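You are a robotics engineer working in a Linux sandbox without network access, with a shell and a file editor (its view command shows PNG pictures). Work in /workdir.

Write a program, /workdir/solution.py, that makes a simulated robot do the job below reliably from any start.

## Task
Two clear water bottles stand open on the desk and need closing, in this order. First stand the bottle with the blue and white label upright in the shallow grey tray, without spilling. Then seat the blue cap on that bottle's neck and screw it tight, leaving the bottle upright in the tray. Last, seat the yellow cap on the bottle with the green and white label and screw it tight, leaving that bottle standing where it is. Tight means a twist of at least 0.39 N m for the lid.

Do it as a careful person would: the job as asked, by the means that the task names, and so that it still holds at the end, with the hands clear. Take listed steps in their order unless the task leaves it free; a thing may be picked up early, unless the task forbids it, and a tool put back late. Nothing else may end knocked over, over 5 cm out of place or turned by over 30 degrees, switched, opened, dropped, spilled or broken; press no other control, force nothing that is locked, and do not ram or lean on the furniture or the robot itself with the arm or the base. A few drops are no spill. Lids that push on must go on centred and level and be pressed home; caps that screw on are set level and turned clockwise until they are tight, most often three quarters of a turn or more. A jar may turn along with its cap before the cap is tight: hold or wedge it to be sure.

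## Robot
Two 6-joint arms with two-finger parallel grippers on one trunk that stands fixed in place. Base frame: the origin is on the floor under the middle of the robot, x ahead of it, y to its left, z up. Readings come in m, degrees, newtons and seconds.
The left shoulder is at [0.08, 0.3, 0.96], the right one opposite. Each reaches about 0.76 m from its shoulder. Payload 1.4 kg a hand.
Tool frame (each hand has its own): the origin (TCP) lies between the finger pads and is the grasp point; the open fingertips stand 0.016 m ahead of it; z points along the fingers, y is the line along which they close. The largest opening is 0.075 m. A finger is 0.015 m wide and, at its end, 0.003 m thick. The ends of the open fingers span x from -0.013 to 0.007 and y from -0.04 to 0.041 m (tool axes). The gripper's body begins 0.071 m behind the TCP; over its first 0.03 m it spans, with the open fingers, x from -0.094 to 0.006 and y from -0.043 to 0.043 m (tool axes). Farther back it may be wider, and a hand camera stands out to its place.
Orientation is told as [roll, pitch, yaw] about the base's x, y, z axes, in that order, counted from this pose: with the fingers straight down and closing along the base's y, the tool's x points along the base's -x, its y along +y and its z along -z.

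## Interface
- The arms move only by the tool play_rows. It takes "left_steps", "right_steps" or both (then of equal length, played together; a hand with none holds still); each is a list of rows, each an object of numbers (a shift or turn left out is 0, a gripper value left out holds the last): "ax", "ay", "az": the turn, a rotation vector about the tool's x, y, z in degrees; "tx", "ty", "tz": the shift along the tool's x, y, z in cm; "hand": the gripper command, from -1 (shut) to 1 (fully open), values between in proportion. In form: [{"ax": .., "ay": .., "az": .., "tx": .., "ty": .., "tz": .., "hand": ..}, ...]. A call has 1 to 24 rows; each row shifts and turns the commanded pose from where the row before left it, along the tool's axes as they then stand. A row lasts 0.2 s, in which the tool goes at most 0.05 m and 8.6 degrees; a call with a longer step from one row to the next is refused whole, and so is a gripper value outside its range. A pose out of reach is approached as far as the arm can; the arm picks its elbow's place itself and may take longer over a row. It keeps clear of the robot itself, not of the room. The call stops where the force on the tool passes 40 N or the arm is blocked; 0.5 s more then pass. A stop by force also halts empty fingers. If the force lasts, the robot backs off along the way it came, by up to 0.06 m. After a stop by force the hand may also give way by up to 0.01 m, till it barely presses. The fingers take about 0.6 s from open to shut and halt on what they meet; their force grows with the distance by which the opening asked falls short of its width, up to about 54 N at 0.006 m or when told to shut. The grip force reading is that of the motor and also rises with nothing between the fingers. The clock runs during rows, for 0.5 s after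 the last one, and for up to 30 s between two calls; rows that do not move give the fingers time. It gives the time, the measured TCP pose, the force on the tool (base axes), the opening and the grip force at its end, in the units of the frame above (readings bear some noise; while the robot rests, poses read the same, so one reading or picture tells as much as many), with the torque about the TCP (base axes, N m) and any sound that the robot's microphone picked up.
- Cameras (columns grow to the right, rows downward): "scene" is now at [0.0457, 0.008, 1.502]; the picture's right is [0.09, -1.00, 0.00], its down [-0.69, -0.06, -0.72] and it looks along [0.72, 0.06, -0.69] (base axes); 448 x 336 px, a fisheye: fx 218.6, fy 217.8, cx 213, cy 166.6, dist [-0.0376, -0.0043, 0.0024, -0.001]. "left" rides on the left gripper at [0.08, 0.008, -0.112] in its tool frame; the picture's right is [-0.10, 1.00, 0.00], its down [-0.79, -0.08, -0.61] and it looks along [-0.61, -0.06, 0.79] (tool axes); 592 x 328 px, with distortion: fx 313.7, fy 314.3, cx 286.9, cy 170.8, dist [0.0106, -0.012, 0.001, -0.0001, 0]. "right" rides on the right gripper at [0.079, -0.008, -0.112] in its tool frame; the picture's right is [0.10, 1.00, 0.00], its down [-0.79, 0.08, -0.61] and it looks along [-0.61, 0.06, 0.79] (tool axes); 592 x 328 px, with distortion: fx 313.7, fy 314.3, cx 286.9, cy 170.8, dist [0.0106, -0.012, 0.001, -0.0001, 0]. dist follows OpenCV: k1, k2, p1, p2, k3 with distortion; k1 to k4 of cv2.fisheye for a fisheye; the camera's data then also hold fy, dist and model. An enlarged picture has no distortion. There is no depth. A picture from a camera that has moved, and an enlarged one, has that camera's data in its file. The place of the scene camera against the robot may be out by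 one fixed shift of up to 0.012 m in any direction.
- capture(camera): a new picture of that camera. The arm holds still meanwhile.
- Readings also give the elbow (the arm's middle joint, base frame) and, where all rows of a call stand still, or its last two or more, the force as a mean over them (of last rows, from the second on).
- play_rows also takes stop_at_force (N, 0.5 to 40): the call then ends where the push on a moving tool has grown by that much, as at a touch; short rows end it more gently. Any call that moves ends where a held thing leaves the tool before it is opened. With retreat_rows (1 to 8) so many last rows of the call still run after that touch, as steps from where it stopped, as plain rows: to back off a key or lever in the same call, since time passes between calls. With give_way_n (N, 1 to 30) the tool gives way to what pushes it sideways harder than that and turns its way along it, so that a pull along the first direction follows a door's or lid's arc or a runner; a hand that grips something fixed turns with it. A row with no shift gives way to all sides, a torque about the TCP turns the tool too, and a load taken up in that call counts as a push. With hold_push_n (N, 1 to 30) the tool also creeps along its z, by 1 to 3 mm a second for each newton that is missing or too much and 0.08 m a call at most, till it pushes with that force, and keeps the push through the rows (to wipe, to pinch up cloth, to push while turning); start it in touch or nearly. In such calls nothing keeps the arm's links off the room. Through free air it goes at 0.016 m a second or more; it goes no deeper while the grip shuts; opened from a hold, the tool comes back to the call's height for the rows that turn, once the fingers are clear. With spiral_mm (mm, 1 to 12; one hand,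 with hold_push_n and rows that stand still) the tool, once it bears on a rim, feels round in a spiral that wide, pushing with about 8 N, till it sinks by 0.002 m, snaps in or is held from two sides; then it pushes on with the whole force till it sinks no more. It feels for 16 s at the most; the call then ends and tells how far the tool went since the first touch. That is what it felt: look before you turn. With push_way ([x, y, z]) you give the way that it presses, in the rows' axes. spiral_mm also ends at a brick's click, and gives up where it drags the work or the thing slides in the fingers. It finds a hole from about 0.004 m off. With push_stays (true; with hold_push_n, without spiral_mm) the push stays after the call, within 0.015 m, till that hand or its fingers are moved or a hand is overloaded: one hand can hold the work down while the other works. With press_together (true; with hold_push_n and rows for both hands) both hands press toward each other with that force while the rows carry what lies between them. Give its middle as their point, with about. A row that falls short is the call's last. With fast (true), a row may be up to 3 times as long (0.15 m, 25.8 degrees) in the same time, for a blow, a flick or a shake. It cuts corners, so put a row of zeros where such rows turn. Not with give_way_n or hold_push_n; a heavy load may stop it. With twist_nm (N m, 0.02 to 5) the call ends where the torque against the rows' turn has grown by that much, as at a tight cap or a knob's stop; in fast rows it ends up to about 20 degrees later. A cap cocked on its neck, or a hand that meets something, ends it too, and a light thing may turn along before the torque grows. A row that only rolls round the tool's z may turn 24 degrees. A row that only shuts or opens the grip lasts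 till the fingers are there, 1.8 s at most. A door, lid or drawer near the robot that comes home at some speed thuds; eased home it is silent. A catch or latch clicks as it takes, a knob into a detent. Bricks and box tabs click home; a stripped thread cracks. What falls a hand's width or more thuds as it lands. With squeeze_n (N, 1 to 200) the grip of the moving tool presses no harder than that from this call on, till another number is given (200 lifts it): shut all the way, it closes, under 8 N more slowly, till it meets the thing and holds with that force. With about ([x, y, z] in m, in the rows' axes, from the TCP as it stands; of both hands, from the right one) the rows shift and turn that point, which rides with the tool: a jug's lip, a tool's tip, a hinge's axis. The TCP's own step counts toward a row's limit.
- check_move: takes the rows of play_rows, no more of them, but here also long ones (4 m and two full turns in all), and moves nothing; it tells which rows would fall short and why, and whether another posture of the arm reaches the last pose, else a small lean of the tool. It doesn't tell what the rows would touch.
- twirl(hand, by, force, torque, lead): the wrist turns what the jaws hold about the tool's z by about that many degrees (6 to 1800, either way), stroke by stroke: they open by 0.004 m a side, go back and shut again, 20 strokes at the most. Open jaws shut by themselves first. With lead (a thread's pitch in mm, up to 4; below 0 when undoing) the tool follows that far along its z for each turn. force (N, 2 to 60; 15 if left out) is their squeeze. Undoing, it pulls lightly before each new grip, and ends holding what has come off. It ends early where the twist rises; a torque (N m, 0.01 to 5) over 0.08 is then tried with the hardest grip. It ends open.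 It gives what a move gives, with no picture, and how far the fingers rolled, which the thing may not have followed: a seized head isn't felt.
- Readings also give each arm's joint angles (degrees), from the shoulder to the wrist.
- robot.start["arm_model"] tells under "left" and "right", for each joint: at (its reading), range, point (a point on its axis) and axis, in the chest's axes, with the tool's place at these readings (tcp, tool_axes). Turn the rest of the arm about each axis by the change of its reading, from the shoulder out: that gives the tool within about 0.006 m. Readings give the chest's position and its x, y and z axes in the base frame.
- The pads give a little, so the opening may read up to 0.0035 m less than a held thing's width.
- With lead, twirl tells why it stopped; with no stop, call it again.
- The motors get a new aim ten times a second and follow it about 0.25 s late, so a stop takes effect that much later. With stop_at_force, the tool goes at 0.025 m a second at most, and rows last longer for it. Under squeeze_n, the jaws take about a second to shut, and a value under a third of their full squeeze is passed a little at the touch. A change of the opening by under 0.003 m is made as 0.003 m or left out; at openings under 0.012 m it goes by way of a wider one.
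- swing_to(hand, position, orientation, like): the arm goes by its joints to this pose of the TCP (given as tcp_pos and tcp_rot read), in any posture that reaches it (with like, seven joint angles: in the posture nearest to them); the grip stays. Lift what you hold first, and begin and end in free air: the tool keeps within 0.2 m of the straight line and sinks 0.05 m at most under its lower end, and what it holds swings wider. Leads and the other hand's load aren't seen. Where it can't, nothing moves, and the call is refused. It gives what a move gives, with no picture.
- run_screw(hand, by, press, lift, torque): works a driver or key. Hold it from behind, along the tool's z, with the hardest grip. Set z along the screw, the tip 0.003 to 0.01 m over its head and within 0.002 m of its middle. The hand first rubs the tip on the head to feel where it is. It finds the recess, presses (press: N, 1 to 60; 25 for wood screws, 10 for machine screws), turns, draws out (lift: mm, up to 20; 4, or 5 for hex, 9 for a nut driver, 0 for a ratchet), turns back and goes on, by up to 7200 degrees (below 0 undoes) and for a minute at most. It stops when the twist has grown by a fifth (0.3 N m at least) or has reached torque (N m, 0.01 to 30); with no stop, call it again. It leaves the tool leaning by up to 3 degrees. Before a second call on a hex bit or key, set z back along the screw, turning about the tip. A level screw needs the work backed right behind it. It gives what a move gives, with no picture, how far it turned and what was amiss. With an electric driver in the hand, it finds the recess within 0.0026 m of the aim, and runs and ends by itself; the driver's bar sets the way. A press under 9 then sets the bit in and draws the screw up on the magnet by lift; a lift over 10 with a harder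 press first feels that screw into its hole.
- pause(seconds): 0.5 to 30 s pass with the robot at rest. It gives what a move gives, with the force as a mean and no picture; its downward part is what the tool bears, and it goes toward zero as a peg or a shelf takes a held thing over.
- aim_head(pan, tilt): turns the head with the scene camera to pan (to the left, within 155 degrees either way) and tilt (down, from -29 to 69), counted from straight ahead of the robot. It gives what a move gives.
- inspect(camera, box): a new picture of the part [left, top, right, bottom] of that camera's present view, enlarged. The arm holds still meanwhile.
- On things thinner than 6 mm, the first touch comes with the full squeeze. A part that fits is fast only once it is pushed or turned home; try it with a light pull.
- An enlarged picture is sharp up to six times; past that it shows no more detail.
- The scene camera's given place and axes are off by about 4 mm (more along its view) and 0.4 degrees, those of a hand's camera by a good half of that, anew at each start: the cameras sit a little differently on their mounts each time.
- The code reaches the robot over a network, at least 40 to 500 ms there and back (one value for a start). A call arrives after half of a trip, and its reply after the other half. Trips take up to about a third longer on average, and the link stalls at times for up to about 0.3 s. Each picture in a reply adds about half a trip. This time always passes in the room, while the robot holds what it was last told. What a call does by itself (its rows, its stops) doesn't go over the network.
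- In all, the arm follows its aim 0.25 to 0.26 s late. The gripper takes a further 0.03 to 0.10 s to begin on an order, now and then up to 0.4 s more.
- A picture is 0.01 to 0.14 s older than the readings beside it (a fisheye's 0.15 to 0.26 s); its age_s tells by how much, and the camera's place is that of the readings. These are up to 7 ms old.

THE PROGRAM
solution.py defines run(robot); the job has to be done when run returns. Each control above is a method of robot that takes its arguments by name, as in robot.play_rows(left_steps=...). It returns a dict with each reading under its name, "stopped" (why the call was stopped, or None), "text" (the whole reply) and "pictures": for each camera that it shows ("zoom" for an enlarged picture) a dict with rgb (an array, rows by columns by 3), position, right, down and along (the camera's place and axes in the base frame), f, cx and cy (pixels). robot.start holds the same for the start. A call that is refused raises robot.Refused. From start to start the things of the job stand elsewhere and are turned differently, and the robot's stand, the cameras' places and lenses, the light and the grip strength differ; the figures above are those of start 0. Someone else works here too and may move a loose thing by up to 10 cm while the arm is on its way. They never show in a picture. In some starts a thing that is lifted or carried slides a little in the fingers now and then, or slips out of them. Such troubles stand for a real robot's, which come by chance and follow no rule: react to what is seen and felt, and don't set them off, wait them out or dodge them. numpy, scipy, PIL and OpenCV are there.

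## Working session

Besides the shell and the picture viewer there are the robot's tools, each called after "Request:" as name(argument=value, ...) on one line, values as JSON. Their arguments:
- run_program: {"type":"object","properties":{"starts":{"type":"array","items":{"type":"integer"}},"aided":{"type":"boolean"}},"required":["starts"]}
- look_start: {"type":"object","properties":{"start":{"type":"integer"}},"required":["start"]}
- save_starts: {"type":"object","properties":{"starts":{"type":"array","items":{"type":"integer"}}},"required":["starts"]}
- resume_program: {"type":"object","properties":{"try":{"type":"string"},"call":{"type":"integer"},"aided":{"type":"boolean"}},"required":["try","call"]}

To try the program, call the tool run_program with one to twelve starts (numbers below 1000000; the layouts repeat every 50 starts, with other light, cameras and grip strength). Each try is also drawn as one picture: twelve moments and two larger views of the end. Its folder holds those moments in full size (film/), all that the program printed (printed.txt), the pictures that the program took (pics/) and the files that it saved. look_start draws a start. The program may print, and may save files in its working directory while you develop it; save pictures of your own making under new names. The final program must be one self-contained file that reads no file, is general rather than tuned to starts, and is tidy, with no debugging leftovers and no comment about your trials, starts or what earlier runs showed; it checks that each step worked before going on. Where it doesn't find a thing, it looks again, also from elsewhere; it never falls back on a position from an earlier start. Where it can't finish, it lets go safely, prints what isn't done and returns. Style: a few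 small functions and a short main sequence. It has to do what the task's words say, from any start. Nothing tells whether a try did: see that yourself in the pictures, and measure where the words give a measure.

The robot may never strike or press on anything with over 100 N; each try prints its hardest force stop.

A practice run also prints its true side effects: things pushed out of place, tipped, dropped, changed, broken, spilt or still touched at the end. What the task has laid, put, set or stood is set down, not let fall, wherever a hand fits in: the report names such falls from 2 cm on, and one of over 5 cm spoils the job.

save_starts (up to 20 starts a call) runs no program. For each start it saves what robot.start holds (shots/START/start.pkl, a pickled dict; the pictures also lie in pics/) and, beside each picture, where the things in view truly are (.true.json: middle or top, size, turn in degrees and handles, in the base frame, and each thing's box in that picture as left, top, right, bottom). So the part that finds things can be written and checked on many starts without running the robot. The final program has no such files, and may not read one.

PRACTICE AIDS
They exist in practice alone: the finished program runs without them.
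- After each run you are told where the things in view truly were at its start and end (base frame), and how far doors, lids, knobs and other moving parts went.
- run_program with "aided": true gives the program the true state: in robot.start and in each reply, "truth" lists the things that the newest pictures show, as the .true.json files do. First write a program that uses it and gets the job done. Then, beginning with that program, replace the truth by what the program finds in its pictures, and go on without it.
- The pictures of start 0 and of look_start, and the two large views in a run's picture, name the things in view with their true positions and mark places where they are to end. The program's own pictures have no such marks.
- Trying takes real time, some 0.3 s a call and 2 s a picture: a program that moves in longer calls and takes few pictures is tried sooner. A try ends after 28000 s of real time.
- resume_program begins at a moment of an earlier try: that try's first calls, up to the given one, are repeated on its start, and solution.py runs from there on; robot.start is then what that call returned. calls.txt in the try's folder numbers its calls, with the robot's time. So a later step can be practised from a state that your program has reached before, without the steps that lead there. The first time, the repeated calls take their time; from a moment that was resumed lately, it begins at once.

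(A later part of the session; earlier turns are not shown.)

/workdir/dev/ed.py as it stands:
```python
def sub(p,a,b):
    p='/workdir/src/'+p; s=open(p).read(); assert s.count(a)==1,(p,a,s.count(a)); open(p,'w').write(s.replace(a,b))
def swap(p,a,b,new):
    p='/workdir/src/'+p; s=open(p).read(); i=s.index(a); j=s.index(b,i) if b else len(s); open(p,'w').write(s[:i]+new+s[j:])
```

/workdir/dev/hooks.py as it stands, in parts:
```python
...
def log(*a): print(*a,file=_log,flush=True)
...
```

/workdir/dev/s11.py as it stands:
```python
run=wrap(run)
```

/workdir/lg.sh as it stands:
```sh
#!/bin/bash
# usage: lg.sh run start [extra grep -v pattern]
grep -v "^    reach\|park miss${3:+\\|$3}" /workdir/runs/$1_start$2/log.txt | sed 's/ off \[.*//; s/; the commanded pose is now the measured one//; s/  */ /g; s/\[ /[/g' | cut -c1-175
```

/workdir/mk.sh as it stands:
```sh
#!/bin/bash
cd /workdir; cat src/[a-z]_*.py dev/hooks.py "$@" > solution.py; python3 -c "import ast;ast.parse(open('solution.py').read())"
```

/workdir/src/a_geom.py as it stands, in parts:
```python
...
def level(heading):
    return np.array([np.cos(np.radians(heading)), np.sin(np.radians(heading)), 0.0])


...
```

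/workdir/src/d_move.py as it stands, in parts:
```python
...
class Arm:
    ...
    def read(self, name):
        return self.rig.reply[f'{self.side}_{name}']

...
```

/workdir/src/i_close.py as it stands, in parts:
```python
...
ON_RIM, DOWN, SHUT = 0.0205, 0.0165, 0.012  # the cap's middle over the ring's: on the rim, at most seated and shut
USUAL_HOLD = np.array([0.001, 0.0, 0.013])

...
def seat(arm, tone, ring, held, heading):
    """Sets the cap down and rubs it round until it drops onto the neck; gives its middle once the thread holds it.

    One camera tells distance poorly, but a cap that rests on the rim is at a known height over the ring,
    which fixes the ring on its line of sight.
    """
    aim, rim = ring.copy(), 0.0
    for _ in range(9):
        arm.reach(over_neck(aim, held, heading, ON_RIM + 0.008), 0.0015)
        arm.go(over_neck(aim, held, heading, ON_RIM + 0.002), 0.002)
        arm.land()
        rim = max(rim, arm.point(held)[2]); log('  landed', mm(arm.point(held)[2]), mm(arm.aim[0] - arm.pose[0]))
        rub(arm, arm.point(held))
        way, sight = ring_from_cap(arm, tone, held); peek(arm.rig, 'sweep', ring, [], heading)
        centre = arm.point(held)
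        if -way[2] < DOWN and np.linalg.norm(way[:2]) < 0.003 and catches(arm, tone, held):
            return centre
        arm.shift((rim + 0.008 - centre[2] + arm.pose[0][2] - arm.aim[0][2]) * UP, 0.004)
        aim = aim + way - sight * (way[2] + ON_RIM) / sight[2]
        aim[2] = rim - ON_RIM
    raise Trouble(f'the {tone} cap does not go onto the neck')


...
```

View /workdir/runs/035_start13/film.png

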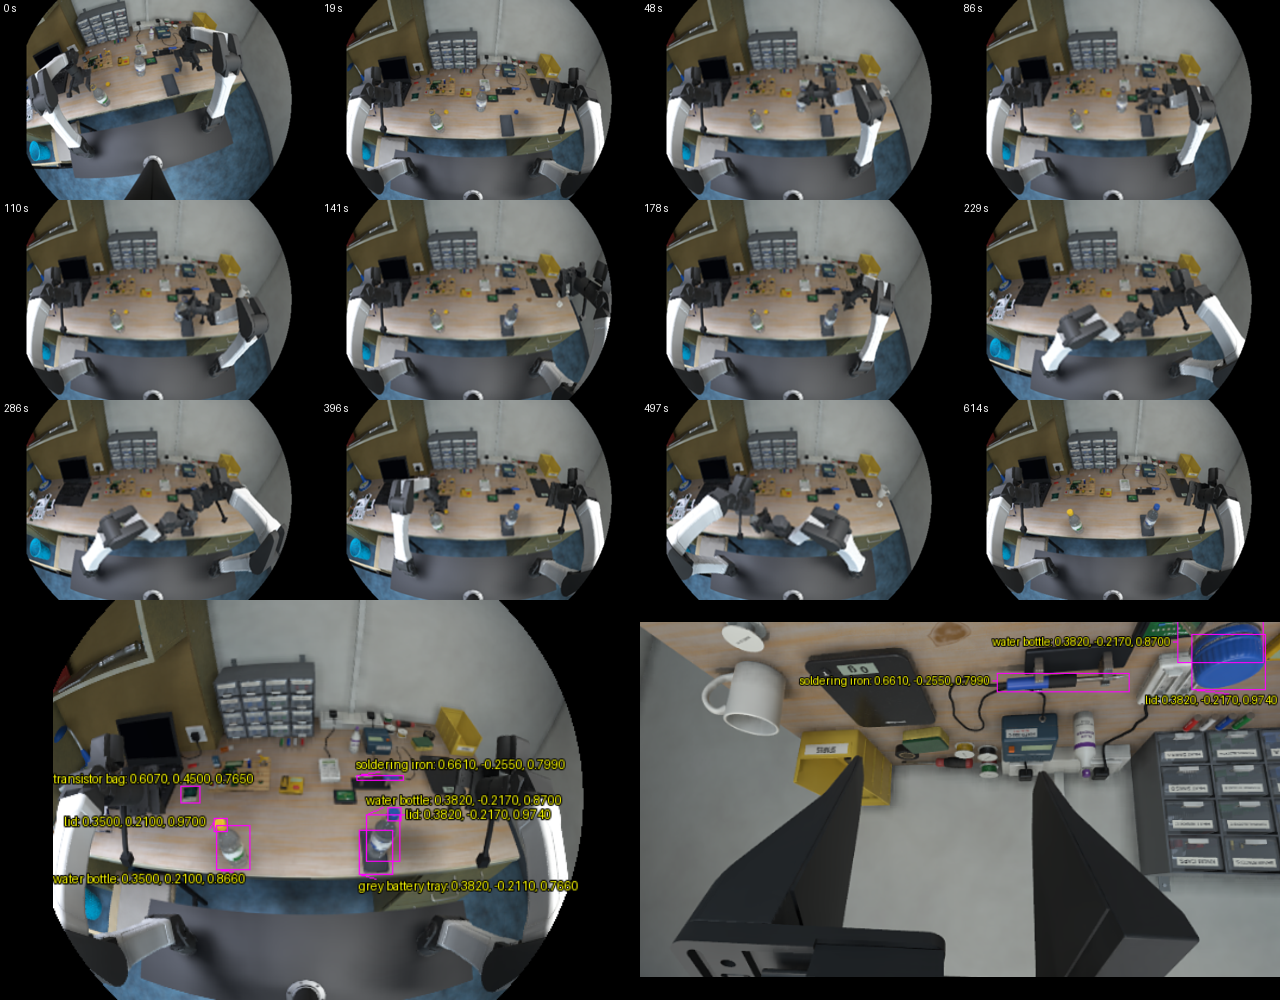

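```bash
cd /workdir; python3 - <<'E'
exec(open('/workdir/dev/ed.py').read())
sub('i_close.py',"USUAL_HOLD =","TOO_FAR = {'blue': 0.0, 'yellow': 0.007}  # the pale ring looks smaller than it is, and so farther off\nUSUAL_HOLD =")
sub('i_close.py',"aim, rim = ring.copy(), 0.0","aim, rim = ring - TOO_FAR[tone] * level(heading), 0.0")
E
./mk.sh dev/s11.py; cat > sm.sh <<'E'
#!/bin/bash
# usage: sm.sh run
for d in /workdir/runs/$1_start*; do echo "== ${d##*start}"; grep "landed\|gap \[\|pulled\|stroke\|TROUBLE\|PEEK sweep\|PEEK end\|PEEK seated\|placed\|Traceback" $d/log.txt | sed 's/  */ /g; s/\[ /[/g' | awk '/landed/{printf "L%s ",$2} /gap/{i=index($0,"down"); split(substr($0,i+5),a,"]"); printf "g%s] ",a[1]} /sweep/{i=index($0,"rise"); split(substr($0,i+5),a,"rel"); printf "T%s| ", a[1]} /pulled/{printf "pull %s ",$2} /stroke/{printf "s%s%s ",$2,substr($3,1,1); if($3=="True"&&t){printf "\n"}; t=($3=="True")} /TROUBLE|Traceback/{print} /placed/{p=$0} END{print p}'; done
E
chmod +x sm.sh
```

```text
(no output)
```

Request:
run_program(starts=[2,17,19,10,11,14,15,20,21,23,24,28], aided=true)

```text
start 2: the program ran to its end; ended at 412 s after 313 calls; force stops 0; side effects: none; picture: runs/036_start2/film.png
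truly, at the start (base frame, m): water bottle middle [0.576, -0.053, 0.866], turned -98.0 degrees; grey battery tray top [0.48, -0.21, 0.763], turned 0.0 degrees; water bottle middle [0.523, 0.037, 0.866], turned 158.0 degrees; grey battery tray middle [0.48, -0.21, 0.766], turned 0.0 degrees; lid middle [0.58, -0.29, 0.766], turned -90.0 degrees; green practice board middle [0.695, -0.135, 0.774], turned -90.0 degrees; steel board holder middle [0.695, -0.135, 0.767], turned -90.0 degrees; soldering iron middle [0.761, -0.255, 0.799], turned -90.0 degrees; yellow bell button middle [0.752, 0.223, 0.779], slid to -0.0 (shut 0.0, open 0.002); soldering iron rest middle [0.76, -0.24, 0.783], turned -90.0 degrees; experiment board middle [0.8, 0.26, 0.78], turned -87.0 degrees; yellow battery tester middle [0.745, 0.055, 0.774], turned -94.0 degrees
truly, at the end (base frame, m): water bottle middle [0.483, -0.219, 0.87], turned -128.0 degrees; grey battery tray top [0.482, -0.213, 0.763], turned 0.0 degrees; water bottle middle [0.519, 0.05, 0.866], turned 170.0 degrees; lid middle [0.483, -0.219, 0.974], turned -27.0 degrees; grey battery tray middle [0.482, -0.213, 0.766], turned 0.0 degrees; lid middle [0.519, 0.05, 0.97], turned 15.0 degrees
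truly, parts that move: yellow bell button slides from 0 (shut) to 2 (open) mm: -0 at the start, -0 to -0 on the way, -0 at the end; yellow propeller turns from 0 (shut) to 360 (open) degrees: -0 at the start, -0 to -0 on the way, -0 at the end; servo dial turns from 0 (shut) to 180 (open) degrees: 0 at the start, 0 to 0 on the way, 0 at the end; test button slides from 0 (shut) to 2 (open) mm: -0 at the start, -0 to -0 on the way, -0 at the end; top desk drawer slides from 0 (shut) to 360 (open) mm: 0 at the start, 0 to 0 on the way, 0 at the end; kitchen scale tare button slides from 0 (shut) to 2 (open) mm: -0 at the start, -0 to -0 on the way, -0 at the end; first bay contact spring slides from 0 (shut) to 2 (open) mm: -0 at the start, -0 to -0 on the way, -0 at the end; second bay contact spring slides from 0 (shut) to 2 (open) mm: -0 at the start, -0 to -0 on the way, -0 at the end
all done

start 17: the program ran to its end; ended at 604 s after 360 calls; force stops 0; side effects: none; picture: runs/036_start17/film.png
truly, at the start (base frame, m): water bottle middle [0.54, 0.011, 0.866], turned -35.0 degrees; grey battery tray top [0.43, -0.16, 0.763], turned 0.0 degrees; water bottle middle [0.512, 0.148, 0.866], turned -45.0 degrees; lid middle [0.53, -0.24, 0.766], turned -90.0 degrees; grey battery tray middle [0.43, -0.16, 0.766], turned 0.0 degrees; lid middle [0.53, 0.23, 0.766], turned -90.0 degrees; yellow bell button middle [0.702, 0.273, 0.779], slid to -0.0 (shut 0.0, open 0.002); soldering iron middle [0.711, -0.205, 0.799], turned -90.0 degrees; green practice board middle [0.645, -0.085, 0.774], turned -90.0 degrees; steel board holder middle [0.645, -0.085, 0.767], turned -90.0 degrees; transistor bag middle [0.657, 0.5, 0.765]; soldering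 iron rest middle [0.71, -0.19, 0.783], turned -90.0 degrees; test button middle [0.676, 0.088, 0.78], slid to -0.0 (shut 0.0, open 0.002); yellow battery tester middle [0.695, 0.105, 0.774], turned -94.0 degrees; experiment board middle [0.75, 0.31, 0.78], turned -87.0 degrees; top desk drawer middle [0.535, -0.569, 0.618], slid to 0.0 (shut 0.0, open 0.36)
truly, at the end (base frame, m): water bottle middle [0.428, -0.172, 0.87], turned -44.0 degrees; water bottle middle [0.505, 0.16, 0.866], turned -33.0 degrees; lid middle [0.428, -0.172, 0.974], turned -59.0 degrees; lid middle [0.505, 0.16, 0.97], turned 101.0 degrees; grey battery tray middle [0.43, -0.167, 0.766], turned -2.0 degrees
truly, parts that move: yellow bell button slides from 0 (shut) to 2 (open) mm: -0 at the start, -0 to -0 on the way, -0 at the end; test button slides from 0 (shut) to 2 (open) mm: -0 at the start, -0 to -0 on the way, -0 at the end; top desk drawer slides from 0 (shut) to 360 (open) mm: 0 at the start, 0 to 0 on the way, 0 at the end; yellow propeller turns from 0 (shut) to 360 (open) degrees: -0 at the start, -0 to -0 on the way, -0 at the end; servo dial turns from 0 (shut) to 180 (open) degrees: 0 at the start, 0 to 0 on the way, 0 at the end; second bay contact spring slides from 0 (shut) to 2 (open) mm: -0 at the start, -0 to -0 on the way, -0 at the end; first bay contact spring slides from 0 (shut) to 2 (open) mm: -0 at the start, -0 to -0 on the way, -0 at the end; tester contact spring slides from 0 (shut) to 2 (open) mm: -0 at the start, -0 to -0 on the way, -0 at the end
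trouble: the blue bottle and the tray are not where they should be
all done

start 19: the program ran to its end; ended at 454 s after 322 calls; force stops 0; side effects: none; picture: runs/036_start19/film.png
truly, at the start (base frame, m): water bottle middle [0.551, -0.043, 0.866], turned 34.0 degrees; grey battery tray top [0.43, -0.16, 0.763], turned 0.0 degrees; water bottle middle [0.517, 0.146, 0.866], turned 69.0 degrees; lid middle [0.53, -0.24, 0.766], turned -90.0 degrees; grey battery tray middle [0.43, -0.16, 0.766], turned 0.0 degrees; lid middle [0.53, 0.23, 0.766], turned -90.0 degrees; soldering iron middle [0.711, -0.205, 0.799], turned -90.0 degrees; green practice board middle [0.645, -0.085, 0.774], turned -90.0 degrees; transistor bag middle [0.657, 0.5, 0.765]; steel board holder middle [0.645, -0.085, 0.767], turned -90.0 degrees; soldering iron rest middle [0.71, -0.19, 0.783], turned -90.0 degrees; experiment board middle [0.75, 0.31, 0.78], turned -87.0 degrees; yellow battery tester middle [0.695, 0.105, 0.774], turned -94.0 degrees; top desk drawer middle [0.535, -0.569, 0.618], slid to 0.0 (shut 0.0, open 0.36); empty white reel middle [0.585, -0.645, 0.772], turned -70.0 degrees; blue nine volt battery middle [0.797, 0.411, 0.801], turned -87.0 degrees
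truly, at the end (base frame, m): water bottle middle [0.432, -0.169, 0.87], turned 20.0 degrees; grey battery tray top [0.431, -0.164, 0.763], turned -1.0 degrees; water bottle middle [0.513, 0.146, 0.866], turned 64.0 degrees; lid middle [0.432, -0.169, 0.974], turned -58.0 degrees; lid middle [0.513, 0.146, 0.97], turned 90.0 degrees; grey battery tray middle [0.431, -0.164, 0.766], turned -1.0 degrees
truly, parts that move: top desk drawer slides from 0 (shut) to 360 (open) mm: 0 at the start, 0 to 0 on the way, 0 at the end; first bay contact spring slides from 0 (shut) to 2 (open) mm: -0 at the start, -0 to -0 on the way, -0 at the end; yellow propeller turns from 0 (shut) to 360 (open) degrees: -0 at the start, -0 to -0 on the way, -0 at the end; test button slides from 0 (shut) to 2 (open) mm: -0 at the start, -0 to -0 on the way, -0 at the end; second bay contact spring slides from 0 (shut) to 2 (open) mm: -0 at the start, -0 to -0 on the way, -0 at the end; tester contact spring slides from 0 (shut) to 2 (open) mm: -0 at the start, -0 to -0 on the way, -0 at the end; enter key slides from 0 (shut) to 2 (open) mm: -0 at the start, -0 to -0 on the way, -0 at the end; yellow bell button slides from 0 (shut) to 2 (open) mm: -0 at the start, -0 to -0 on the way, -0 at the end
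all done

start 10: the program ran to its end; ended at 523 s after 313 calls; force stops 0; side effects: none; picture: runs/036_start10/film.png
truly, at the start (base frame, m): water bottle middle [0.528, 0.018, 0.866], turned -109.0 degrees; grey battery tray top [0.43, -0.11, 0.763], turned 0.0 degrees; water bottle middle [0.409, 0.076, 0.866], turned 144.0 degrees; lid middle [0.53, 0.28, 0.766], turned -90.0 degrees; grey battery tray middle [0.43, -0.11, 0.766], turned 0.0 degrees; test button middle [0.676, 0.138, 0.78], slid to -0.0 (shut 0.0, open 0.002); soldering iron middle [0.711, -0.155, 0.799], turned -90.0 degrees; yellow battery tester middle [0.695, 0.155, 0.774], turned -94.0 degrees; empty white reel middle [0.585, -0.595, 0.772], turned -70.0 degrees; soldering iron rest middle [0.71, -0.14, 0.783], turned -90.0 degrees; top desk drawer middle [0.535, -0.519, 0.618], slid to 0.0 (shut 0.0, open 0.36); experiment board middle [0.75, 0.36, 0.78], turned -87.0 degrees; green practice board middle [0.645, -0.035, 0.774], turned -90.0 degrees; transistor bag middle [0.657, 0.55, 0.765]; steel board holder middle [0.645, -0.035, 0.767], turned -90.0 degrees; kitchen scale middle [0.76, -0.47, 0.769], turned -90.0 degrees
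truly, at the end (base frame, m): water bottle middle [0.431, -0.114, 0.87], turned -133.0 degrees; water bottle middle [0.406, 0.078, 0.866], turned 146.0 degrees; lid middle [0.431, -0.114, 0.974], turned -46.0 degrees; lid middle [0.406, 0.078, 0.97], turned -16.0 degrees; grey battery tray middle [0.433, -0.11, 0.766], turned 0.0 degrees
truly, parts that move: test button slides from 0 (shut) to 2 (open) mm: -0 at the start, -0 to -0 on the way, -0 at the end; top desk drawer slides from 0 (shut) to 360 (open) mm: 0 at the start, 0 to 0 on the way, 0 at the end; yellow bell button slides from 0 (shut) to 2 (open) mm: -0 at the start, -0 to -0 on the way, -0 at the end; yellow propeller turns from 0 (shut) to 360 (open) degrees: -0 at the start, -0 to -0 on the way, -0 at the end; servo dial turns from 0 (shut) to 180 (open) degrees: 0 at the start, 0 to 0 on the way, 0 at the end; second bay contact spring slides from 0 (shut) to 2 (open) mm: -0 at the start, -0 to -0 on the way, -0 at the end; first bay contact spring slides from 0 (shut) to 2 (open) mm: -0 at the start, -0 to -0 on the way, -0 at the end; tester contact spring slides from 0 (shut) to 2 (open) mm: -0 at the start, -0 to -0 on the way, -0 at the end
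all done

start 11: the program ran to its end; ended at 511 s after 332 calls; force stops 0; side effects: none; picture: runs/036_start11/film.png
truly, at the start (base frame, m): water bottle middle [0.481, -0.023, 0.866], turned -4.0 degrees; grey battery tray top [0.43, -0.11, 0.763], turned 0.0 degrees; water bottle middle [0.433, 0.071, 0.866], turned -39.0 degrees; lid middle [0.53, 0.28, 0.766], turned -90.0 degrees; grey battery tray middle [0.43, -0.11, 0.766], turned 0.0 degrees; test button middle [0.676, 0.138, 0.78], slid to -0.0 (shut 0.0, open 0.002); soldering iron middle [0.711, -0.155, 0.799], turned -90.0 degrees; yellow battery tester middle [0.695, 0.155, 0.774], turned -94.0 degrees; empty white reel middle [0.585, -0.595, 0.772], turned -70.0 degrees; top desk drawer middle [0.535, -0.519, 0.618], slid to 0.0 (shut 0.0, open 0.36); soldering iron rest middle [0.71, -0.14, 0.783], turned -90.0 degrees; experiment board middle [0.75, 0.36, 0.78], turned -87.0 degrees; transistor bag middle [0.657, 0.55, 0.765]; green practice board middle [0.645, -0.035, 0.774], turned -90.0 degrees; steel board holder middle [0.645, -0.035, 0.767], turned -90.0 degrees; kitchen scale middle [0.76, -0.47, 0.769], turned -90.0 degrees
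truly, at the end (base frame, m): water bottle middle [0.435, -0.116, 0.87], turned -19.0 degrees; water bottle middle [0.43, 0.075, 0.866], turned -39.0 degrees; lid middle [0.435, -0.116, 0.974], turned -70.0 degrees; lid middle [0.43, 0.075, 0.97], turned -15.0 degrees; grey battery tray middle [0.433, -0.113, 0.766], turned 0.0 degrees
truly, parts that move: test button slides from 0 (shut) to 2 (open) mm: -0 at the start, -0 to -0 on the way, -0 at the end; top desk drawer slides from 0 (shut) to 360 (open) mm: 0 at the start, 0 to 0 on the way, 0 at the end; first bay contact spring slides from 0 (shut) to 2 (open) mm: -0 at the start, -0 to -0 on the way, -0 at the end; yellow bell button slides from 0 (shut) to 2 (open) mm: -0 at the start, -0 to -0 on the way, -0 at the end; yellow propeller turns from 0 (shut) to 360 (open) degrees: -0 at the start, -0 to -0 on the way, -0 at the end; spray head slides from 0 (shut) to 5 (open) mm: -0 at the start, -0 to -0 on the way, -0 at the end; second bay contact spring slides from 0 (shut) to 2 (open) mm: -0 at the start, -0 to -0 on the way, -0 at the end; tester contact spring slides from 0 (shut) to 2 (open) mm: -0 at the start, -0 to -0 on the way, -0 at the end
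trouble: the blue bottle slid in the fingers
all done

start 14: the program ran to its end; ended at 525 s after 298 calls; force stops 0; side effects: none; picture: runs/036_start14/film.png
truly, at the start (base frame, m): water bottle middle [0.459, 0.002, 0.866], turned 50.0 degrees; grey battery tray top [0.43, -0.11, 0.763], turned 0.0 degrees; water bottle middle [0.377, 0.14, 0.866], turned 104.0 degrees; lid middle [0.53, 0.28, 0.766], turned -90.0 degrees; lid middle [0.53, -0.19, 0.766], turned -90.0 degrees; grey battery tray middle [0.43, -0.11, 0.766], turned 0.0 degrees; soldering iron middle [0.711, -0.155, 0.799], turned -90.0 degrees; yellow battery tester middle [0.695, 0.155, 0.774], turned -94.0 degrees; empty white reel middle [0.585, -0.595, 0.772], turned -70.0 degrees; soldering iron rest middle [0.71, -0.14, 0.783], turned -90.0 degrees; top desk drawer middle [0.535, -0.519, 0.618], slid to 0.0 (shut 0.0, open 0.36); experiment board middle [0.75, 0.36, 0.78], turned -87.0 degrees; transistor bag middle [0.657, 0.55, 0.765]; green practice board middle [0.645, -0.035, 0.774], turned -90.0 degrees; steel board holder middle [0.645, -0.035, 0.767], turned -90.0 degrees; kitchen scale middle [0.76, -0.47, 0.769], turned -90.0 degrees
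truly, at the end (base frame, m): water bottle middle [0.441, -0.115, 0.87], turned 30.0 degrees; grey battery tray top [0.433, -0.11, 0.763], turned 0.0 degrees; water bottle middle [0.373, 0.14, 0.866], turned 114.0 degrees; lid middle [0.373, 0.14, 0.97], turned -1.0 degrees; lid middle [0.441, -0.115, 0.974], turned -56.0 degrees; grey battery tray middle [0.433, -0.11, 0.766], turned 0.0 degrees
truly, parts that move: top desk drawer slides from 0 (shut) to 360 (open) mm: 0 at the start, 0 to 0 on the way, 0 at the end; test button slides from 0 (shut) to 2 (open) mm: -0 at the start, -0 to -0 on the way, -0 at the end; yellow bell button slides from 0 (shut) to 2 (open) mm: -0 at the start, -0 to -0 on the way, -0 at the end; yellow propeller turns from 0 (shut) to 360 (open) degrees: -0 at the start, -0 to -0 on the way, -0 at the end; servo dial turns from 0 (shut) to 180 (open) degrees: 0 at the start, 0 to 0 on the way, 0 at the end; second bay contact spring slides from 0 (shut) to 2 (open) mm: -0 at the start, -0 to -0 on the way, -0 at the end; first bay contact spring slides from 0 (shut) to 2 (open) mm: -0 at the start, -0 to -0 on the way, -0 at the end; tester contact spring slides from 0 (shut) to 2 (open) mm: -0 at the start, -0 to -0 on the way, -0 at the end
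all done

start 15: the program ran to its end; ended at 430 s after 294 calls; force stops 0; side effects: none; picture: runs/036_start15/film.png
truly, at the start (base frame, m): water bottle middle [0.553, 0.033, 0.866], turned -1.0 degrees; grey battery tray top [0.48, -0.11, 0.763], turned 0.0 degrees; water bottle middle [0.481, 0.178, 0.866], turned 164.0 degrees; lid middle [0.58, 0.28, 0.766], turned -90.0 degrees; grey battery tray middle [0.48, -0.11, 0.766], turned 0.0 degrees; lid middle [0.58, -0.19, 0.766], turned -90.0 degrees; test button middle [0.726, 0.138, 0.78], slid to -0.0 (shut 0.0, open 0.002); soldering iron middle [0.761, -0.155, 0.799], turned -90.0 degrees; top desk drawer middle [0.585, -0.519, 0.618], slid to 0.0 (shut 0.0, open 0.36); yellow battery tester middle [0.745, 0.155, 0.774], turned -94.0 degrees; empty white reel middle [0.635, -0.595, 0.772], turned -70.0 degrees; soldering iron rest middle [0.76, -0.14, 0.783], turned -90.0 degrees; green practice board middle [0.695, -0.035, 0.774], turned -90.0 degrees; steel board holder middle [0.695, -0.035, 0.767], turned -90.0 degrees; experiment board middle [0.8, 0.36, 0.78], turned -87.0 degrees
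truly, at the end (base frame, m): water bottle middle [0.483, -0.116, 0.87], turned -15.0 degrees; grey battery tray top [0.48, -0.11, 0.763], turned 0.0 degrees; water bottle middle [0.478, 0.179, 0.866], turned 159.0 degrees; lid middle [0.478, 0.179, 0.97], turned 30.0 degrees; lid middle [0.483, -0.116, 0.974], turned -7.0 degrees; grey battery tray middle [0.48, -0.11, 0.766], turned 0.0 degrees
truly, parts that move: test button slides from 0 (shut) to 2 (open) mm: -0 at the start, -0 to -0 on the way, -0 at the end; top desk drawer slides from 0 (shut) to 360 (open) mm: 0 at the start, 0 to 0 on the way, 0 at the end; yellow bell button slides from 0 (shut) to 2 (open) mm: -0 at the start, -0 to -0 on the way, -0 at the end; yellow propeller turns from 0 (shut) to 360 (open) degrees: -0 at the start, -0 to -0 on the way, -0 at the end; servo dial turns from 0 (shut) to 180 (open) degrees: 0 at the start, 0 to 0 on the way, 0 at the end; second bay contact spring slides from 0 (shut) to 2 (open) mm: -0 at the start, -0 to -0 on the way, -0 at the end; first bay contact spring slides from 0 (shut) to 2 (open) mm: -0 at the start, -0 to -0 on the way, -0 at the end; tester contact spring slides from 0 (shut) to 2 (open) mm: -0 at the start, -0 to -0 on the way, -0 at the end
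all done

start 20: the program ran to its end; ended at 503 s after 301 calls; force stops 0; side effects: none; picture: runs/036_start20/film.png
truly, at the start (base frame, m): water bottle middle [0.606, -0.034, 0.866], turned 142.0 degrees; grey battery tray top [0.48, -0.21, 0.763], turned 0.0 degrees; water bottle middle [0.5, 0.018, 0.866], turned -45.0 degrees; grey battery tray middle [0.48, -0.21, 0.766], turned 0.0 degrees; lid middle [0.58, -0.29, 0.766], turned -90.0 degrees; lid middle [0.58, 0.18, 0.766], turned -90.0 degrees; green practice board middle [0.695, -0.135, 0.774], turned -90.0 degrees; steel board holder middle [0.695, -0.135, 0.767], turned -90.0 degrees; soldering iron middle [0.761, -0.255, 0.799], turned -90.0 degrees; yellow bell button middle [0.752, 0.223, 0.779], slid to -0.0 (shut 0.0, open 0.002); soldering iron rest middle [0.76, -0.24, 0.783], turned -90.0 degrees; experiment board middle [0.8, 0.26, 0.78], turned -87.0 degrees; yellow battery tester middle [0.745, 0.055, 0.774], turned -94.0 degrees
truly, at the end (base frame, m): water bottle middle [0.486, -0.214, 0.87], turned 114.0 degrees; grey battery tray top [0.482, -0.209, 0.763], turned 0.0 degrees; water bottle middle [0.501, 0.024, 0.866], turned -37.0 degrees; lid middle [0.486, -0.214, 0.974], turned -19.0 degrees; grey battery tray middle [0.482, -0.209, 0.766], turned 0.0 degrees; lid middle [0.501, 0.024, 0.97], turned 8.0 degrees
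truly, parts that move: yellow bell button slides from 0 (shut) to 2 (open) mm: -0 at the start, -0 to -0 on the way, -0 at the end; yellow propeller turns from 0 (shut) to 360 (open) degrees: -0 at the start, -0 to -0 on the way, -0 at the end; servo dial turns from 0 (shut) to 180 (open) degrees: 0 at the start, 0 to 0 on the way, 0 at the end; test button slides from 0 (shut) to 2 (open) mm: -0 at the start, -0 to -0 on the way, -0 at the end; top desk drawer slides from 0 (shut) to 360 (open) mm: 0 at the start, 0 to 0 on the way, 0 at the end; kitchen scale tare button slides from 0 (shut) to 2 (open) mm: -0 at the start, -0 to -0 on the way, -0 at the end; second bay contact spring slides from 0 (shut) to 2 (open) mm: -0 at the start, -0 to -0 on the way, -0 at the end; first bay contact spring slides from 0 (shut) to 2 (open) mm: -0 at the start, -0 to -0 on the way, -0 at the end
all done

start 21: the program ran to its end; ended at 465 s after 320 calls; force stops 0; side effects: none; picture: runs/036_start21/film.png
truly, at the start (base frame, m): water bottle middle [0.58, 0.105, 0.866], turned 59.0 degrees; grey battery tray top [0.48, -0.16, 0.763], turned 0.0 degrees; water bottle middle [0.44, 0.163, 0.866], turned 63.0 degrees; grey battery tray middle [0.48, -0.16, 0.766], turned 0.0 degrees; lid middle [0.58, -0.24, 0.766], turned -90.0 degrees; lid middle [0.58, 0.23, 0.766], turned -90.0 degrees; soldering iron middle [0.761, -0.205, 0.799], turned -90.0 degrees; green practice board middle [0.695, -0.085, 0.774], turned -90.0 degrees; steel board holder middle [0.695, -0.085, 0.767], turned -90.0 degrees; soldering iron rest middle [0.76, -0.19, 0.783], turned -90.0 degrees; test button middle [0.726, 0.088, 0.78], slid to -0.0 (shut 0.0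, open 0.002); yellow battery tester middle [0.745, 0.105, 0.774], turned -94.0 degrees; experiment board middle [0.8, 0.31, 0.78], turned -87.0 degrees; top desk drawer middle [0.585, -0.569, 0.618], slid to 0.0 (shut 0.0, open 0.36); empty white reel middle [0.635, -0.645, 0.772], turned -70.0 degrees
truly, at the end (base frame, m): water bottle middle [0.479, -0.169, 0.872], turned 26.0 degrees; water bottle middle [0.437, 0.162, 0.866], turned 67.0 degrees; lid middle [0.437, 0.162, 0.97], turned 37.0 degrees; lid middle [0.48, -0.162, 0.975], turned -19.0 degrees; grey battery tray middle [0.48, -0.172, 0.766], turned -3.0 degrees
truly, parts that move: test button slides from 0 (shut) to 2 (open) mm: -0 at the start, -0 to -0 on the way, -0 at the end; top desk drawer slides from 0 (shut) to 360 (open) mm: 0 at the start, 0 to 0 on the way, 0 at the end; tester contact spring slides from 0 (shut) to 2 (open) mm: -0 at the start, -0 to -0 on the way, -0 at the end; yellow bell button slides from 0 (shut) to 2 (open) mm: -0 at the start, -0 to -0 on the way, -0 at the end; yellow propeller turns from 0 (shut) to 360 (open) degrees: -0 at the start, -0 to -0 on the way, -0 at the end; servo dial turns from 0 (shut) to 180 (open) degrees: 0 at the start, 0 to 0 on the way, 0 at the end; motor switch slides from 0 (shut) to 12 (open) mm: 0 at the start, 0 to 0 on the way, 0 at the end; servo arm turns from 0 (shut) to 180 (open) degrees: 0 at the start, 0 to 0 on the way, 0 at the end
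all done

start 23: the program ran to its end; ended at 411 s after 289 calls; force stops 0; side effects: none; picture: runs/036_start23/film.png
truly, at the start (base frame, m): water bottle middle [0.477, 0.015, 0.866], turned 166.0 degrees; grey battery tray top [0.38, -0.11, 0.763], turned 0.0 degrees; water bottle middle [0.449, 0.147, 0.866], turned 46.0 degrees; lid middle [0.48, 0.28, 0.766], turned -90.0 degrees; lid middle [0.48, -0.19, 0.766], turned -90.0 degrees; grey battery tray middle [0.38, -0.11, 0.766], turned 0.0 degrees; soldering iron middle [0.661, -0.155, 0.799], turned -90.0 degrees; yellow battery tester middle [0.645, 0.155, 0.774], turned -94.0 degrees; soldering iron rest middle [0.66, -0.14, 0.783], turned -90.0 degrees; experiment board middle [0.7, 0.36, 0.78], turned -87.0 degrees; empty white reel middle [0.535, -0.595, 0.772], turned -70.0 degrees; transistor bag middle [0.607, 0.55, 0.765]; green practice board middle [0.595, -0.035, 0.774], turned -90.0 degrees; steel board holder middle [0.595, -0.035, 0.767], turned -90.0 degrees; top desk drawer middle [0.485, -0.519, 0.618], slid to 0.0 (shut 0.0, open 0.36); kitchen scale middle [0.71, -0.47, 0.769], turned -90.0 degrees
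truly, at the end (base frame, m): water bottle middle [0.377, -0.12, 0.87], turned 147.0 degrees; water bottle middle [0.442, 0.155, 0.866], turned 60.0 degrees; lid middle [0.442, 0.155, 0.97], turned 9.0 degrees; lid middle [0.377, -0.12, 0.974], turned -57.0 degrees; grey battery tray middle [0.382, -0.116, 0.766], turned 0.0 degrees; empty white reel middle [0.535, -0.595, 0.772], turned -70.0 degrees; yellow bell button middle [0.652, 0.323, 0.779], slid to -0.0 (shut 0.0, open 0.002); tester contact spring middle [0.621, 0.182, 0.785], slid to -0.0 (shut 0.0, open 0.002); kitchen scale tare button middle [0.624, -0.525, 0.779], slid to -0.0 (shut 0.0, open 0.002)
truly, parts that move: top desk drawer slides from 0 (shut) to 360 (open) mm: 0 at the start, 0 to 0 on the way, 0 at the end; kitchen scale tare button slides from 0 (shut) to 2 (open) mm: -0 at the start, -0 to -0 on the way, -0 at the end; servo dial turns from 0 (shut) to 180 (open) degrees: 0 at the start, 0 to 0 on the way, 0 at the end; motor switch slides from 0 (shut) to 12 (open) mm: 0 at the start, 0 to 0 on the way, 0 at the end; yellow bell button slides from 0 (shut) to 2 (open) mm: -0 at the start, -0 to -0 on the way, -0 at the end; board power switch slides from 0 (shut) to 12 (open) mm: 0 at the start, 0 to 0 on the way, 0 at the end; tester contact spring slides from 0 (shut) to 2 (open) mm: -0 at the start, -0 to -0 on the way, -0 at the end; second bay contact spring slides from 0 (shut) to 2 (open) mm: -0 at the start, -0 to -0 on the way, -0 at the end
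all done

start 24: the program ran to its end; ended at 596 s after 400 calls; force stops 0; side effects: none; picture: runs/036_start24/film.png
truly, at the start (base frame, m): water bottle middle [0.565, 0.019, 0.866], turned -64.0 degrees; grey battery tray top [0.43, -0.16, 0.763], turned 0.0 degrees; water bottle middle [0.401, 0.19, 0.866], turned 3.0 degrees; lid middle [0.53, -0.24, 0.766], turned -90.0 degrees; grey battery tray middle [0.43, -0.16, 0.766], turned 0.0 degrees; lid middle [0.53, 0.23, 0.766], turned -90.0 degrees; soldering iron middle [0.711, -0.205, 0.799], turned -90.0 degrees; green practice board middle [0.645, -0.085, 0.774], turned -90.0 degrees; steel board holder middle [0.645, -0.085, 0.767], turned -90.0 degrees; soldering iron rest middle [0.71, -0.19, 0.783], turned -90.0 degrees; transistor bag middle [0.657, 0.5, 0.765]; test button middle [0.676, 0.088, 0.78], slid to -0.0 (shut 0.0, open 0.002); experiment board middle [0.75, 0.31, 0.78], turned -87.0 degrees; yellow battery tester middle [0.695, 0.105, 0.774], turned -94.0 degrees; top desk drawer middle [0.535, -0.569, 0.618], slid to 0.0 (shut 0.0, open 0.36); kitchen scale tare button middle [0.674, -0.575, 0.779], slid to -0.0 (shut 0.0, open 0.002)
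truly, at the end (base frame, m): water bottle middle [0.432, -0.164, 0.87], turned -70.0 degrees; water bottle middle [0.403, 0.195, 0.866], turned 11.0 degrees; lid middle [0.403, 0.195, 0.97], turned 73.0 degrees; lid middle [0.432, -0.164, 0.974], turned -54.0 degrees; grey battery tray middle [0.433, -0.159, 0.766], turned 0.0 degrees
truly, parts that move: test button slides from 0 (shut) to 2 (open) mm: -0 at the start, -0 to -0 on the way, -0 at the end; top desk drawer slides from 0 (shut) to 360 (open) mm: 0 at the start, 0 to 0 on the way, 0 at the end; kitchen scale tare button slides from 0 (shut) to 2 (open) mm: -0 at the start, -0 to -0 on the way, -0 at the end; yellow bell button slides from 0 (shut) to 2 (open) mm: -0 at the start, -0 to -0 on the way, -0 at the end; yellow propeller turns from 0 (shut) to 360 (open) degrees: -0 at the start, -0 to -0 on the way, -0 at the end; servo dial turns from 0 (shut) to 180 (open) degrees: 0 at the start, 0 to 0 on the way, 0 at the end; servo arm turns from 0 (shut) to 180 (open) degrees: 0 at the start, 0 to 0 on the way, 0 at the end; second bay contact spring slides from 0 (shut) to 2 (open) mm: -0 at the start, -0 to -0 on the way, -0 at the end
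trouble: the blue bottle slid in the fingers
all done

start 28: the program ran to its end; ended at 414 s after 313 calls; force stops 0; side effects: none; picture: runs/036_start28/film.png
truly, at the start (base frame, m): water bottle middle [0.585, 0.027, 0.866], turned 62.0 degrees; grey battery tray top [0.48, -0.11, 0.763], turned 0.0 degrees; water bottle middle [0.469, 0.058, 0.866], turned 48.0 degrees; lid middle [0.58, 0.28, 0.766], turned -90.0 degrees; grey battery tray middle [0.48, -0.11, 0.766], turned 0.0 degrees; test button middle [0.726, 0.138, 0.78], slid to -0.0 (shut 0.0, open 0.002); soldering iron middle [0.761, -0.155, 0.799], turned -90.0 degrees; top desk drawer middle [0.585, -0.519, 0.618], slid to 0.0 (shut 0.0, open 0.36); empty white reel middle [0.635, -0.595, 0.772], turned -70.0 degrees; yellow battery tester middle [0.745, 0.155, 0.774], turned -94.0 degrees; soldering iron rest middle [0.76, -0.14, 0.783], turned -90.0 degrees; green practice board middle [0.695, -0.035, 0.774], turned -90.0 degrees; transistor bag middle [0.707, 0.55, 0.765]; steel board holder middle [0.695, -0.035, 0.767], turned -90.0 degrees; experiment board middle [0.8, 0.36, 0.78], turned -87.0 degrees
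truly, at the end (base frame, m): water bottle middle [0.484, -0.116, 0.87], turned 50.0 degrees; grey battery tray top [0.482, -0.111, 0.763], turned -1.0 degrees; water bottle middle [0.468, 0.064, 0.866], turned 50.0 degrees; lid middle [0.484, -0.116, 0.974], turned 6.0 degrees; lid middle [0.468, 0.064, 0.97], turned -18.0 degrees; grey battery tray middle [0.482, -0.111, 0.766], turned -1.0 degrees
truly, parts that move: test button slides from 0 (shut) to 2 (open) mm: -0 at the start, -0 to -0 on the way, -0 at the end; top desk drawer slides from 0 (shut) to 360 (open) mm: 0 at the start, 0 to 0 on the way, 0 at the end; second bay contact spring slides from 0 (shut) to 2 (open) mm: -0 at the start, -0 to -0 on the way, -0 at the end; first bay contact spring slides from 0 (shut) to 2 (open) mm: -0 at the start, -0 to -0 on the way, -0 at the end; yellow propeller turns from 0 (shut) to 360 (open) degrees: -0 at the start, -0 to -0 on the way, -0 at the end; tester contact spring slides from 0 (shut) to 2 (open) mm: -0 at the start, -0 to -0 on the way, -0 at the end; yellow bell button slides from 0 (shut) to 2 (open) mm: -0 at the start, -0 to -0 on the way, -0 at the end; servo dial turns from 0 (shut) to 180 (open) degrees: 0 at the start, 0 to 0 on the way, 0 at the end
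all done
```

```bash
cd /workdir; ./lg.sh 036 21 "stops so far\|route\|slide\|find" | head -60
```

```text
mount [2.9 1. -1.9] [0.5]
mount [0.2 -0.3 1.3] [0.49]
 placed [99.8 267.8 0. ]
 PEEK bottle-tray [100. 265. 100.] tilt 0 [0.76, 0.973]
carry plan 0.0467 right 44.99999999999999 (75, 0.1) [0. 0. 0.]
 see bottle [24] [-4.4 5. 3.5] [-1.4 -0.3] [0.47 0.59 0.53 0.17 0.23] tool [-19.2 5.2 103.1]
 see bottle [27] [-0. 1.5 1.2] [-0.3 -0.6] [0.52 0.56 0.58 0.15 0.3 ] tool [-4.4 -0.3 57.2]
 width 0.063 miss [-1.3 -1.7 -1.4]
 PEEK bottle-tray [100. 266. 117.] tilt 1 [0.776, 0.99]
 over: tray [0.4 0.2 0. ] [0.37 0.86 0.84 0.34] bottle [-3.1 1.9 -0.2] [-0.2 -0.1] [0.23 0.21 0.39 0.73 0.48]
 PEEK bottle-tray [0. -1. 126.] tilt 0 [0.785, 0.998]
 PEEK bottle-tray [3. 0. 104.] tilt 0 [0.764, 0.977]
 placed [2.4 1. 0. ]
 PEEK bottle-tray [3. 0. 104.] tilt 0 [0.764, 0.977]
close plan 0.0427 0 0 (90, 0.13)
pick plan right 0.0256 45 35
 see cap [87] [-1. 7.5 3.1] [-2.4 0.2] [0.68 0.87 0.48] tool [0.1 7.8 73.2]
 see cap [90] [-0.5 1.2 0.8] [0.6 -0. ] [0.72 0.88 0.57] tool [0.1 1.7 38. ]
 touch [1.2 -0.4 -1. ] [-1.2 0.4 -6. ]
 see cap [99] [0.2 -0.4 -0.4] [-0.7 0.3] [0.7 0.71 0.39] tool [1.3 0.8 11.8]
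 see bottle [107] [-9. -0.8 22.2] [-1.3 4.8] [0.63 0.66 0.33 0.21 0.25] tool [-34.2 -6.5 90. ]
 see bottle [110] [-2.8 2.8 -0.4] [0. 0.8] [0.7 0.71 0.35 0.16 0.21] tool [11.7 -0.3 54.7]
 width 0.0626 miss [1. -0.4 0.5]
 see ring [114] [-2.8 -4.8 2.6] [-0.8 -1.4] [0.74 0.72 0.77] tool [5.1 -51.2 67. ]
 see ring [117] [2.1 -0.4 -0.2] [-1.7 -2.3] [0.74 0.76 0.81] tool [20.5 -0.1 43.1]
 see cap [118] [-0.3 0.5 0.4] [-0.4 0.3] [0.8 0.62 0.34] tool [1. 1.4 11.6]
 landed 988.2 [-1.5 -0. -5.2]
 gap [127] left/down [-0.7 16.4] cap [0.8 -0.8 -0.1] [-1.1 -0.4] [0.85 0.76 0.32] [0.78 0.78 0.7 ] z 978.8 miss [-1.3 -2.7 -3.7]
 PEEK sweep [127] bottle [482. -162. 871.] tilt 0 yaw 34.0 | cap along/left/rise [-1.4 -0.1 15. ] tilt 1 rel 228.0
 pulled 2.1
 gap [131] left/down [-0.2 13.1] cap [-0.2 -1.4 -0.3] [-1.1 -0.2] [0.88 0.48 0.52] [0.8 0.83 0.66] z 980.7 miss [1.5 -1.7 13.9]
 PEEK seated [133] bottle [478. -167. 874.] tilt 1 yaw 32.0 | cap along/left/rise [0.6 2.2 11. ] tilt 1 rel 180.0 | l miss [3. 3.1 -2.2] | r miss [3.2 -1.4 -1.2]
 see cap [136] [-2.5 -3.2 -1.9] [-1.2 1.2] [0.84 0.72 0.66] tool [6.4 -0.7 12. ]
 stroke 49 False 0.0306
 PEEK turned [142] bottle [480. -166. 873.] tilt 2 yaw 33.0 | cap along/left/rise [4.1 3. 10. ] tilt 2 rel 130.0 | l miss [2. 2.4 -2. ] | r miss [0.8 -2.6 -0.9]
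 see cap [145] [2.2 1.7 -0.8] [-0.5 2. ] [0.84 0.76 0.59] tool [-3.8 -1.6 12.1]
 stroke 50 False 0.0306
 PEEK turned [149] bottle [480. -165. 873.] tilt 2 yaw 33.0 | cap along/left/rise [3.4 2.3 10. ] tilt 2 rel 80.0 | l miss [1.6 2.3 -1.9] | r miss [-0.2 -3. -1.2]
 see cap [152] [1.3 1.5 -1.3] [-1.2 1.5] [0.85 0.74 0.65] tool [-2.1 -0.7 11.2]
 stroke 50 False 0.0306
 PEEK turned [157] bottle [481. -166. 873.] tilt 2 yaw 33.0 | cap along/left/rise [3.4 3.7 9. ] tilt 3 rel 30.0 | l miss [1.2 2.6 -2.1] | r miss [-2.3 -2.3 -2.3]
 see cap [160] [-0.7 -0.6 0. ] [-1.3 2.1] [0.85 0.76 0.64] tool [-0.2 0.5 10.3]
 stroke 49 False 0.0306
 PEEK turned [164] bottle [481. -165. 873.] tilt 3 yaw 33.0 | cap along/left/rise [2.7 2.9 9. ] tilt 3 rel 340.0 | l miss [1. 2.5 -2. ] | r miss [0.1 -3.2 -1.2]
 see cap [167] [0.4 0.5 -0.6] [-0.7 2.2] [0.85 0.8 0.64] tool [-0.5 1.1 11.6]
 [172] play_rows stopped in row 10 (right hand): the torque grew by the amount asked
 stroke 29 True 0.0306
 PEEK turned [173] bottle [478. -169. 872.] tilt 4 yaw 28.0 | cap along/left/rise [4.7 6.6 8. ] tilt 4 rel 316.0 | l miss [0. -0. 0.] | r miss [-0. 0. 0.]
 see cap [176] [-3.9 0. -1.9] [-0.7 4. ] [0.85 0.71 0.69] tool [0.2 -0.9 7.4]
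 [181] play_rows stopped in row 3 (right hand): the torque grew by the amount asked
 stroke 3 True 0.0306
 PEEK turned [182] bottle [477. -169. 872.] tilt 5 yaw 26.0 | cap along/left/rise [3.9 7.2 8. ] tilt 5 rel 315.0 | l miss [-0. 0. -0.] | r miss [-0. -0. -0.]
 gap [183] left/down [-0.2 10.4] cap [0.1 -0.1 0.1] [-0.7 3.6] [0.79 0.67 0.24] [0.8 0.72 0.53] z 972.8 miss [-0. -0. -0.]
close plan 0.043 0 0 (90, 0.13)
 see bottle [208] [6.4 5.5 9.7] [-2.4 1.1] [0.27 0.42 0.3 0.6 0.35] tool [-101.1 0.8 235.8]
pick plan left 0.037 -30 35
 see cap [218] [0.8 3. 8.7] [-2.7 1.4] [0.66 0.66 0.41] tool [-0.3 3.7 63.9]
 see cap [221] [-0. -0.4 0.6] [-0.5 0.5] [0.71 0.68 0.53] tool [1.1 -0.7 36.9]
 touch [0. 1.3 -3.5] [-0. -1.3 -7.5]
 see cap [231] [0.3 1.2 -1.6] [0.3 0.8] [0.67 0.41 0.42] tool [-0.2 0.1 11.2]
```

```bash
cd /workdir; ./sm.sh 036 | cut -c1-260
```

```text
== 10
L979.1 g[0.5 14.7] T[-2.2 -2.3 11. ] tilt 2 | pull 7.5 g[-0. 13.7] s50F s50F s50F s50F s29T s2T 
g[-0.6 10.7] L982.0 g[-8. 23.7] T[6.1 -9.4 19. ] tilt 3 | L982.0 g[0.3 13. ] T[-2.9 -1.3 12. ] tilt 2 | pull 7.2 g[0.3 13. ] s49F s49F s49F s49F s19T s3T 
g[0.4 10.7]  placed [5.5 -1.4 0. ]
== 11
TROUBLE the blue bottle slid in the fingers
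L975.1 g[-0.5 13.8] T[-1.4 0.2 12. ] tilt 1 | pull 3.0 g[0.3 13.2] s50F s50F s50F s50F s29T s2T 
g[-0.5 10.8] L982.4 g[0.1 12.4] T[0.1 -1. 11. ] tilt 1 | pull 0.7 g[-0.8 12.6] s49F s49F s49F s50F s21T s3T 
g[0.4 10.7]  placed [0.2 0.3 0. ]
== 14
L981.2 g[-0.5 12.6] T[-0.1 -1.4 11. ] tilt 1 | pull 3.8 g[-0.2 11.8] s50F s50F s50F s49F s21T s1T 
g[-0.2 10.7] L981.2 g[0.2 13.4] T[-0.9 -2. 11. ] tilt 1 | pull 4.4 g[-0. 12.7] s49F s50F s49F s49F s15T s4T 
g[0.6 10.7]  placed [7.9 0.7 0. ]
== 15
L980.7 g[-0.7 12.9] T[-0.7 -0.7 11. ] tilt 0 | pull 3.0 g[-0.2 11.8] s50F s49F s50F s49F s27T s3T 
g[-0.6 10.8] L983.9 g[1.5 11.5] T[-0.3 -2. 11. ] tilt 1 | pull 3.1 g[-0.4 11.7] s49F s49F s49F s49F s19T s3T 
g[0.6 10.2]  placed [6. -1. 0.]
== 17
TROUBLE the blue bottle and the tray are not where they should be
L982.7 g[0.1 13.7] T[-1.4 -0. 12. ] tilt 1 | pull 2.7 g[0.1 13. ] s50F s49F s49F s49F s29T s1T 
g[-0.9 10.8] L983.1 g[-4.2 22.2] T[3.6 -4.4 18. ] tilt 1 | L983.8 g[-0.6 12.2] T[1.7 -3.2 12. ] tilt 2 | pull 0.6 g[-0.5 12.9] s49F s49F s49F s49F s19T s3T 
g[0.2 10.9]  placed [0.3 -3.7 0. ]
== 19
L980.2 g[-0.6 13.2] T[-1.4 -1.4 11. ] tilt 1 | pull 3.6 g[0.2 12.5] s49F s50F s49F s49F s27T s2T 
g[-0.3 10.5] L982.7 g[-3.8 21.9] T[5.4 -5.6 17. ] tilt 4 | L983.7 g[0.6 12.2] T[-0.4 -4. 12. ] tilt 3 | pull 0.3 g[-0.9 12.5] s50F s50F s50F s49F s24T s4T 
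g[0.8 10.4]  placed [2.4 -0.8 0. ]
== 2
L974.8 g[-1.2 13.5] T[0. 0. 12.] tilt 1 | pull 4.0 g[0.4 12.7] s50F s49F s49F s50F s35T s2T 
g[-0.2 10.7] L983.3 g[0.1 12.7] T[1.1 -0.9 11. ] tilt 1 | pull 1.3 g[0.2 12.6] s49F s49F s49F s48F s11T s2T 
g[-0.2 9.8]  placed [-0.6 0.3 0. ]
== 20
L981.9 g[0.8 13.8] T[-1. -3. 11.] tilt 2 | pull 4.7 g[0. 12.8] s50F s50F s50F s49F s27T s2T 
g[-0.6 11.1] L980.8 g[-0. 13.1] T[1.3 -1.9 11. ] tilt 1 | pull 3.8 g[0.1 12.6] s48F s48F s49F s48F s16T s3T 
g[-0.2 10.7]  placed [5.7 -0.2 0. ]
== 21
L988.2 g[-0.7 16.4] T[-1.4 -0.1 15. ] tilt 1 | pull 2.1 g[-0.2 13.1] s49F s50F s50F s49F s29T s3T 
g[-0.2 10.4] L981.8 g[0.1 13.3] T[-1.3 -3.9 12. ] tilt 2 | pull 3.6 g[-0. 13.2] s49F s49F s49F s49F s25T s3T 
g[0.9 10.6]  placed [2.4 1. 0. ]
== 23
L979.0 g[-0.5 14.1] T[-1.1 1.7 11. ] tilt 1 | pull 0.8 g[-0.7 13.2] s49F s50F s50F s49F s32T s3T 
g[-0.2 7.2] L982.7 g[-0.3 13.4] T[-0.2 -3. 11. ] tilt 2 | pull 3.8 g[-0.9 13. ] s49F s49F s49F s49F s26T s2T 
g[0.1 10.4]  placed [-2.6 0.4 0. ]
== 24
TROUBLE the blue bottle slid in the fingers
L979.7 g[-0.6 13.5] T[-0.8 -2.1 11. ] tilt 1 | pull 5.0 g[0.4 13. ] s50F s49F s49F s49F s29T s1T 
g[-0.3 10.4] L982.2 g[-0.5 12.9] T[1.1 0.8 11. ] tilt 1 | pull 7.6 g[-0.9 12.5] s48F s48F s49F s49F s20T s4T 
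g[-0.3 10.5]  placed [1.5 1.7 0. ]
== 28
L982.0 g[-0. 12.8] T[-1.1 -2.6 11. ] tilt 1 | pull 2.9 g[-0.8 11.8] s49F s50F s50F s49F s21T s2T 
g[-0.4 10.8] L982.8 g[0.8 12.7] T[-1. -0.3 11. ] tilt 0 | pull 0.6 g[-0.3 12.5] s50F s49F s50F s49F s12T s3T 
g[0.1 10.4]  placed [6.3 -2.1 0. ]
```

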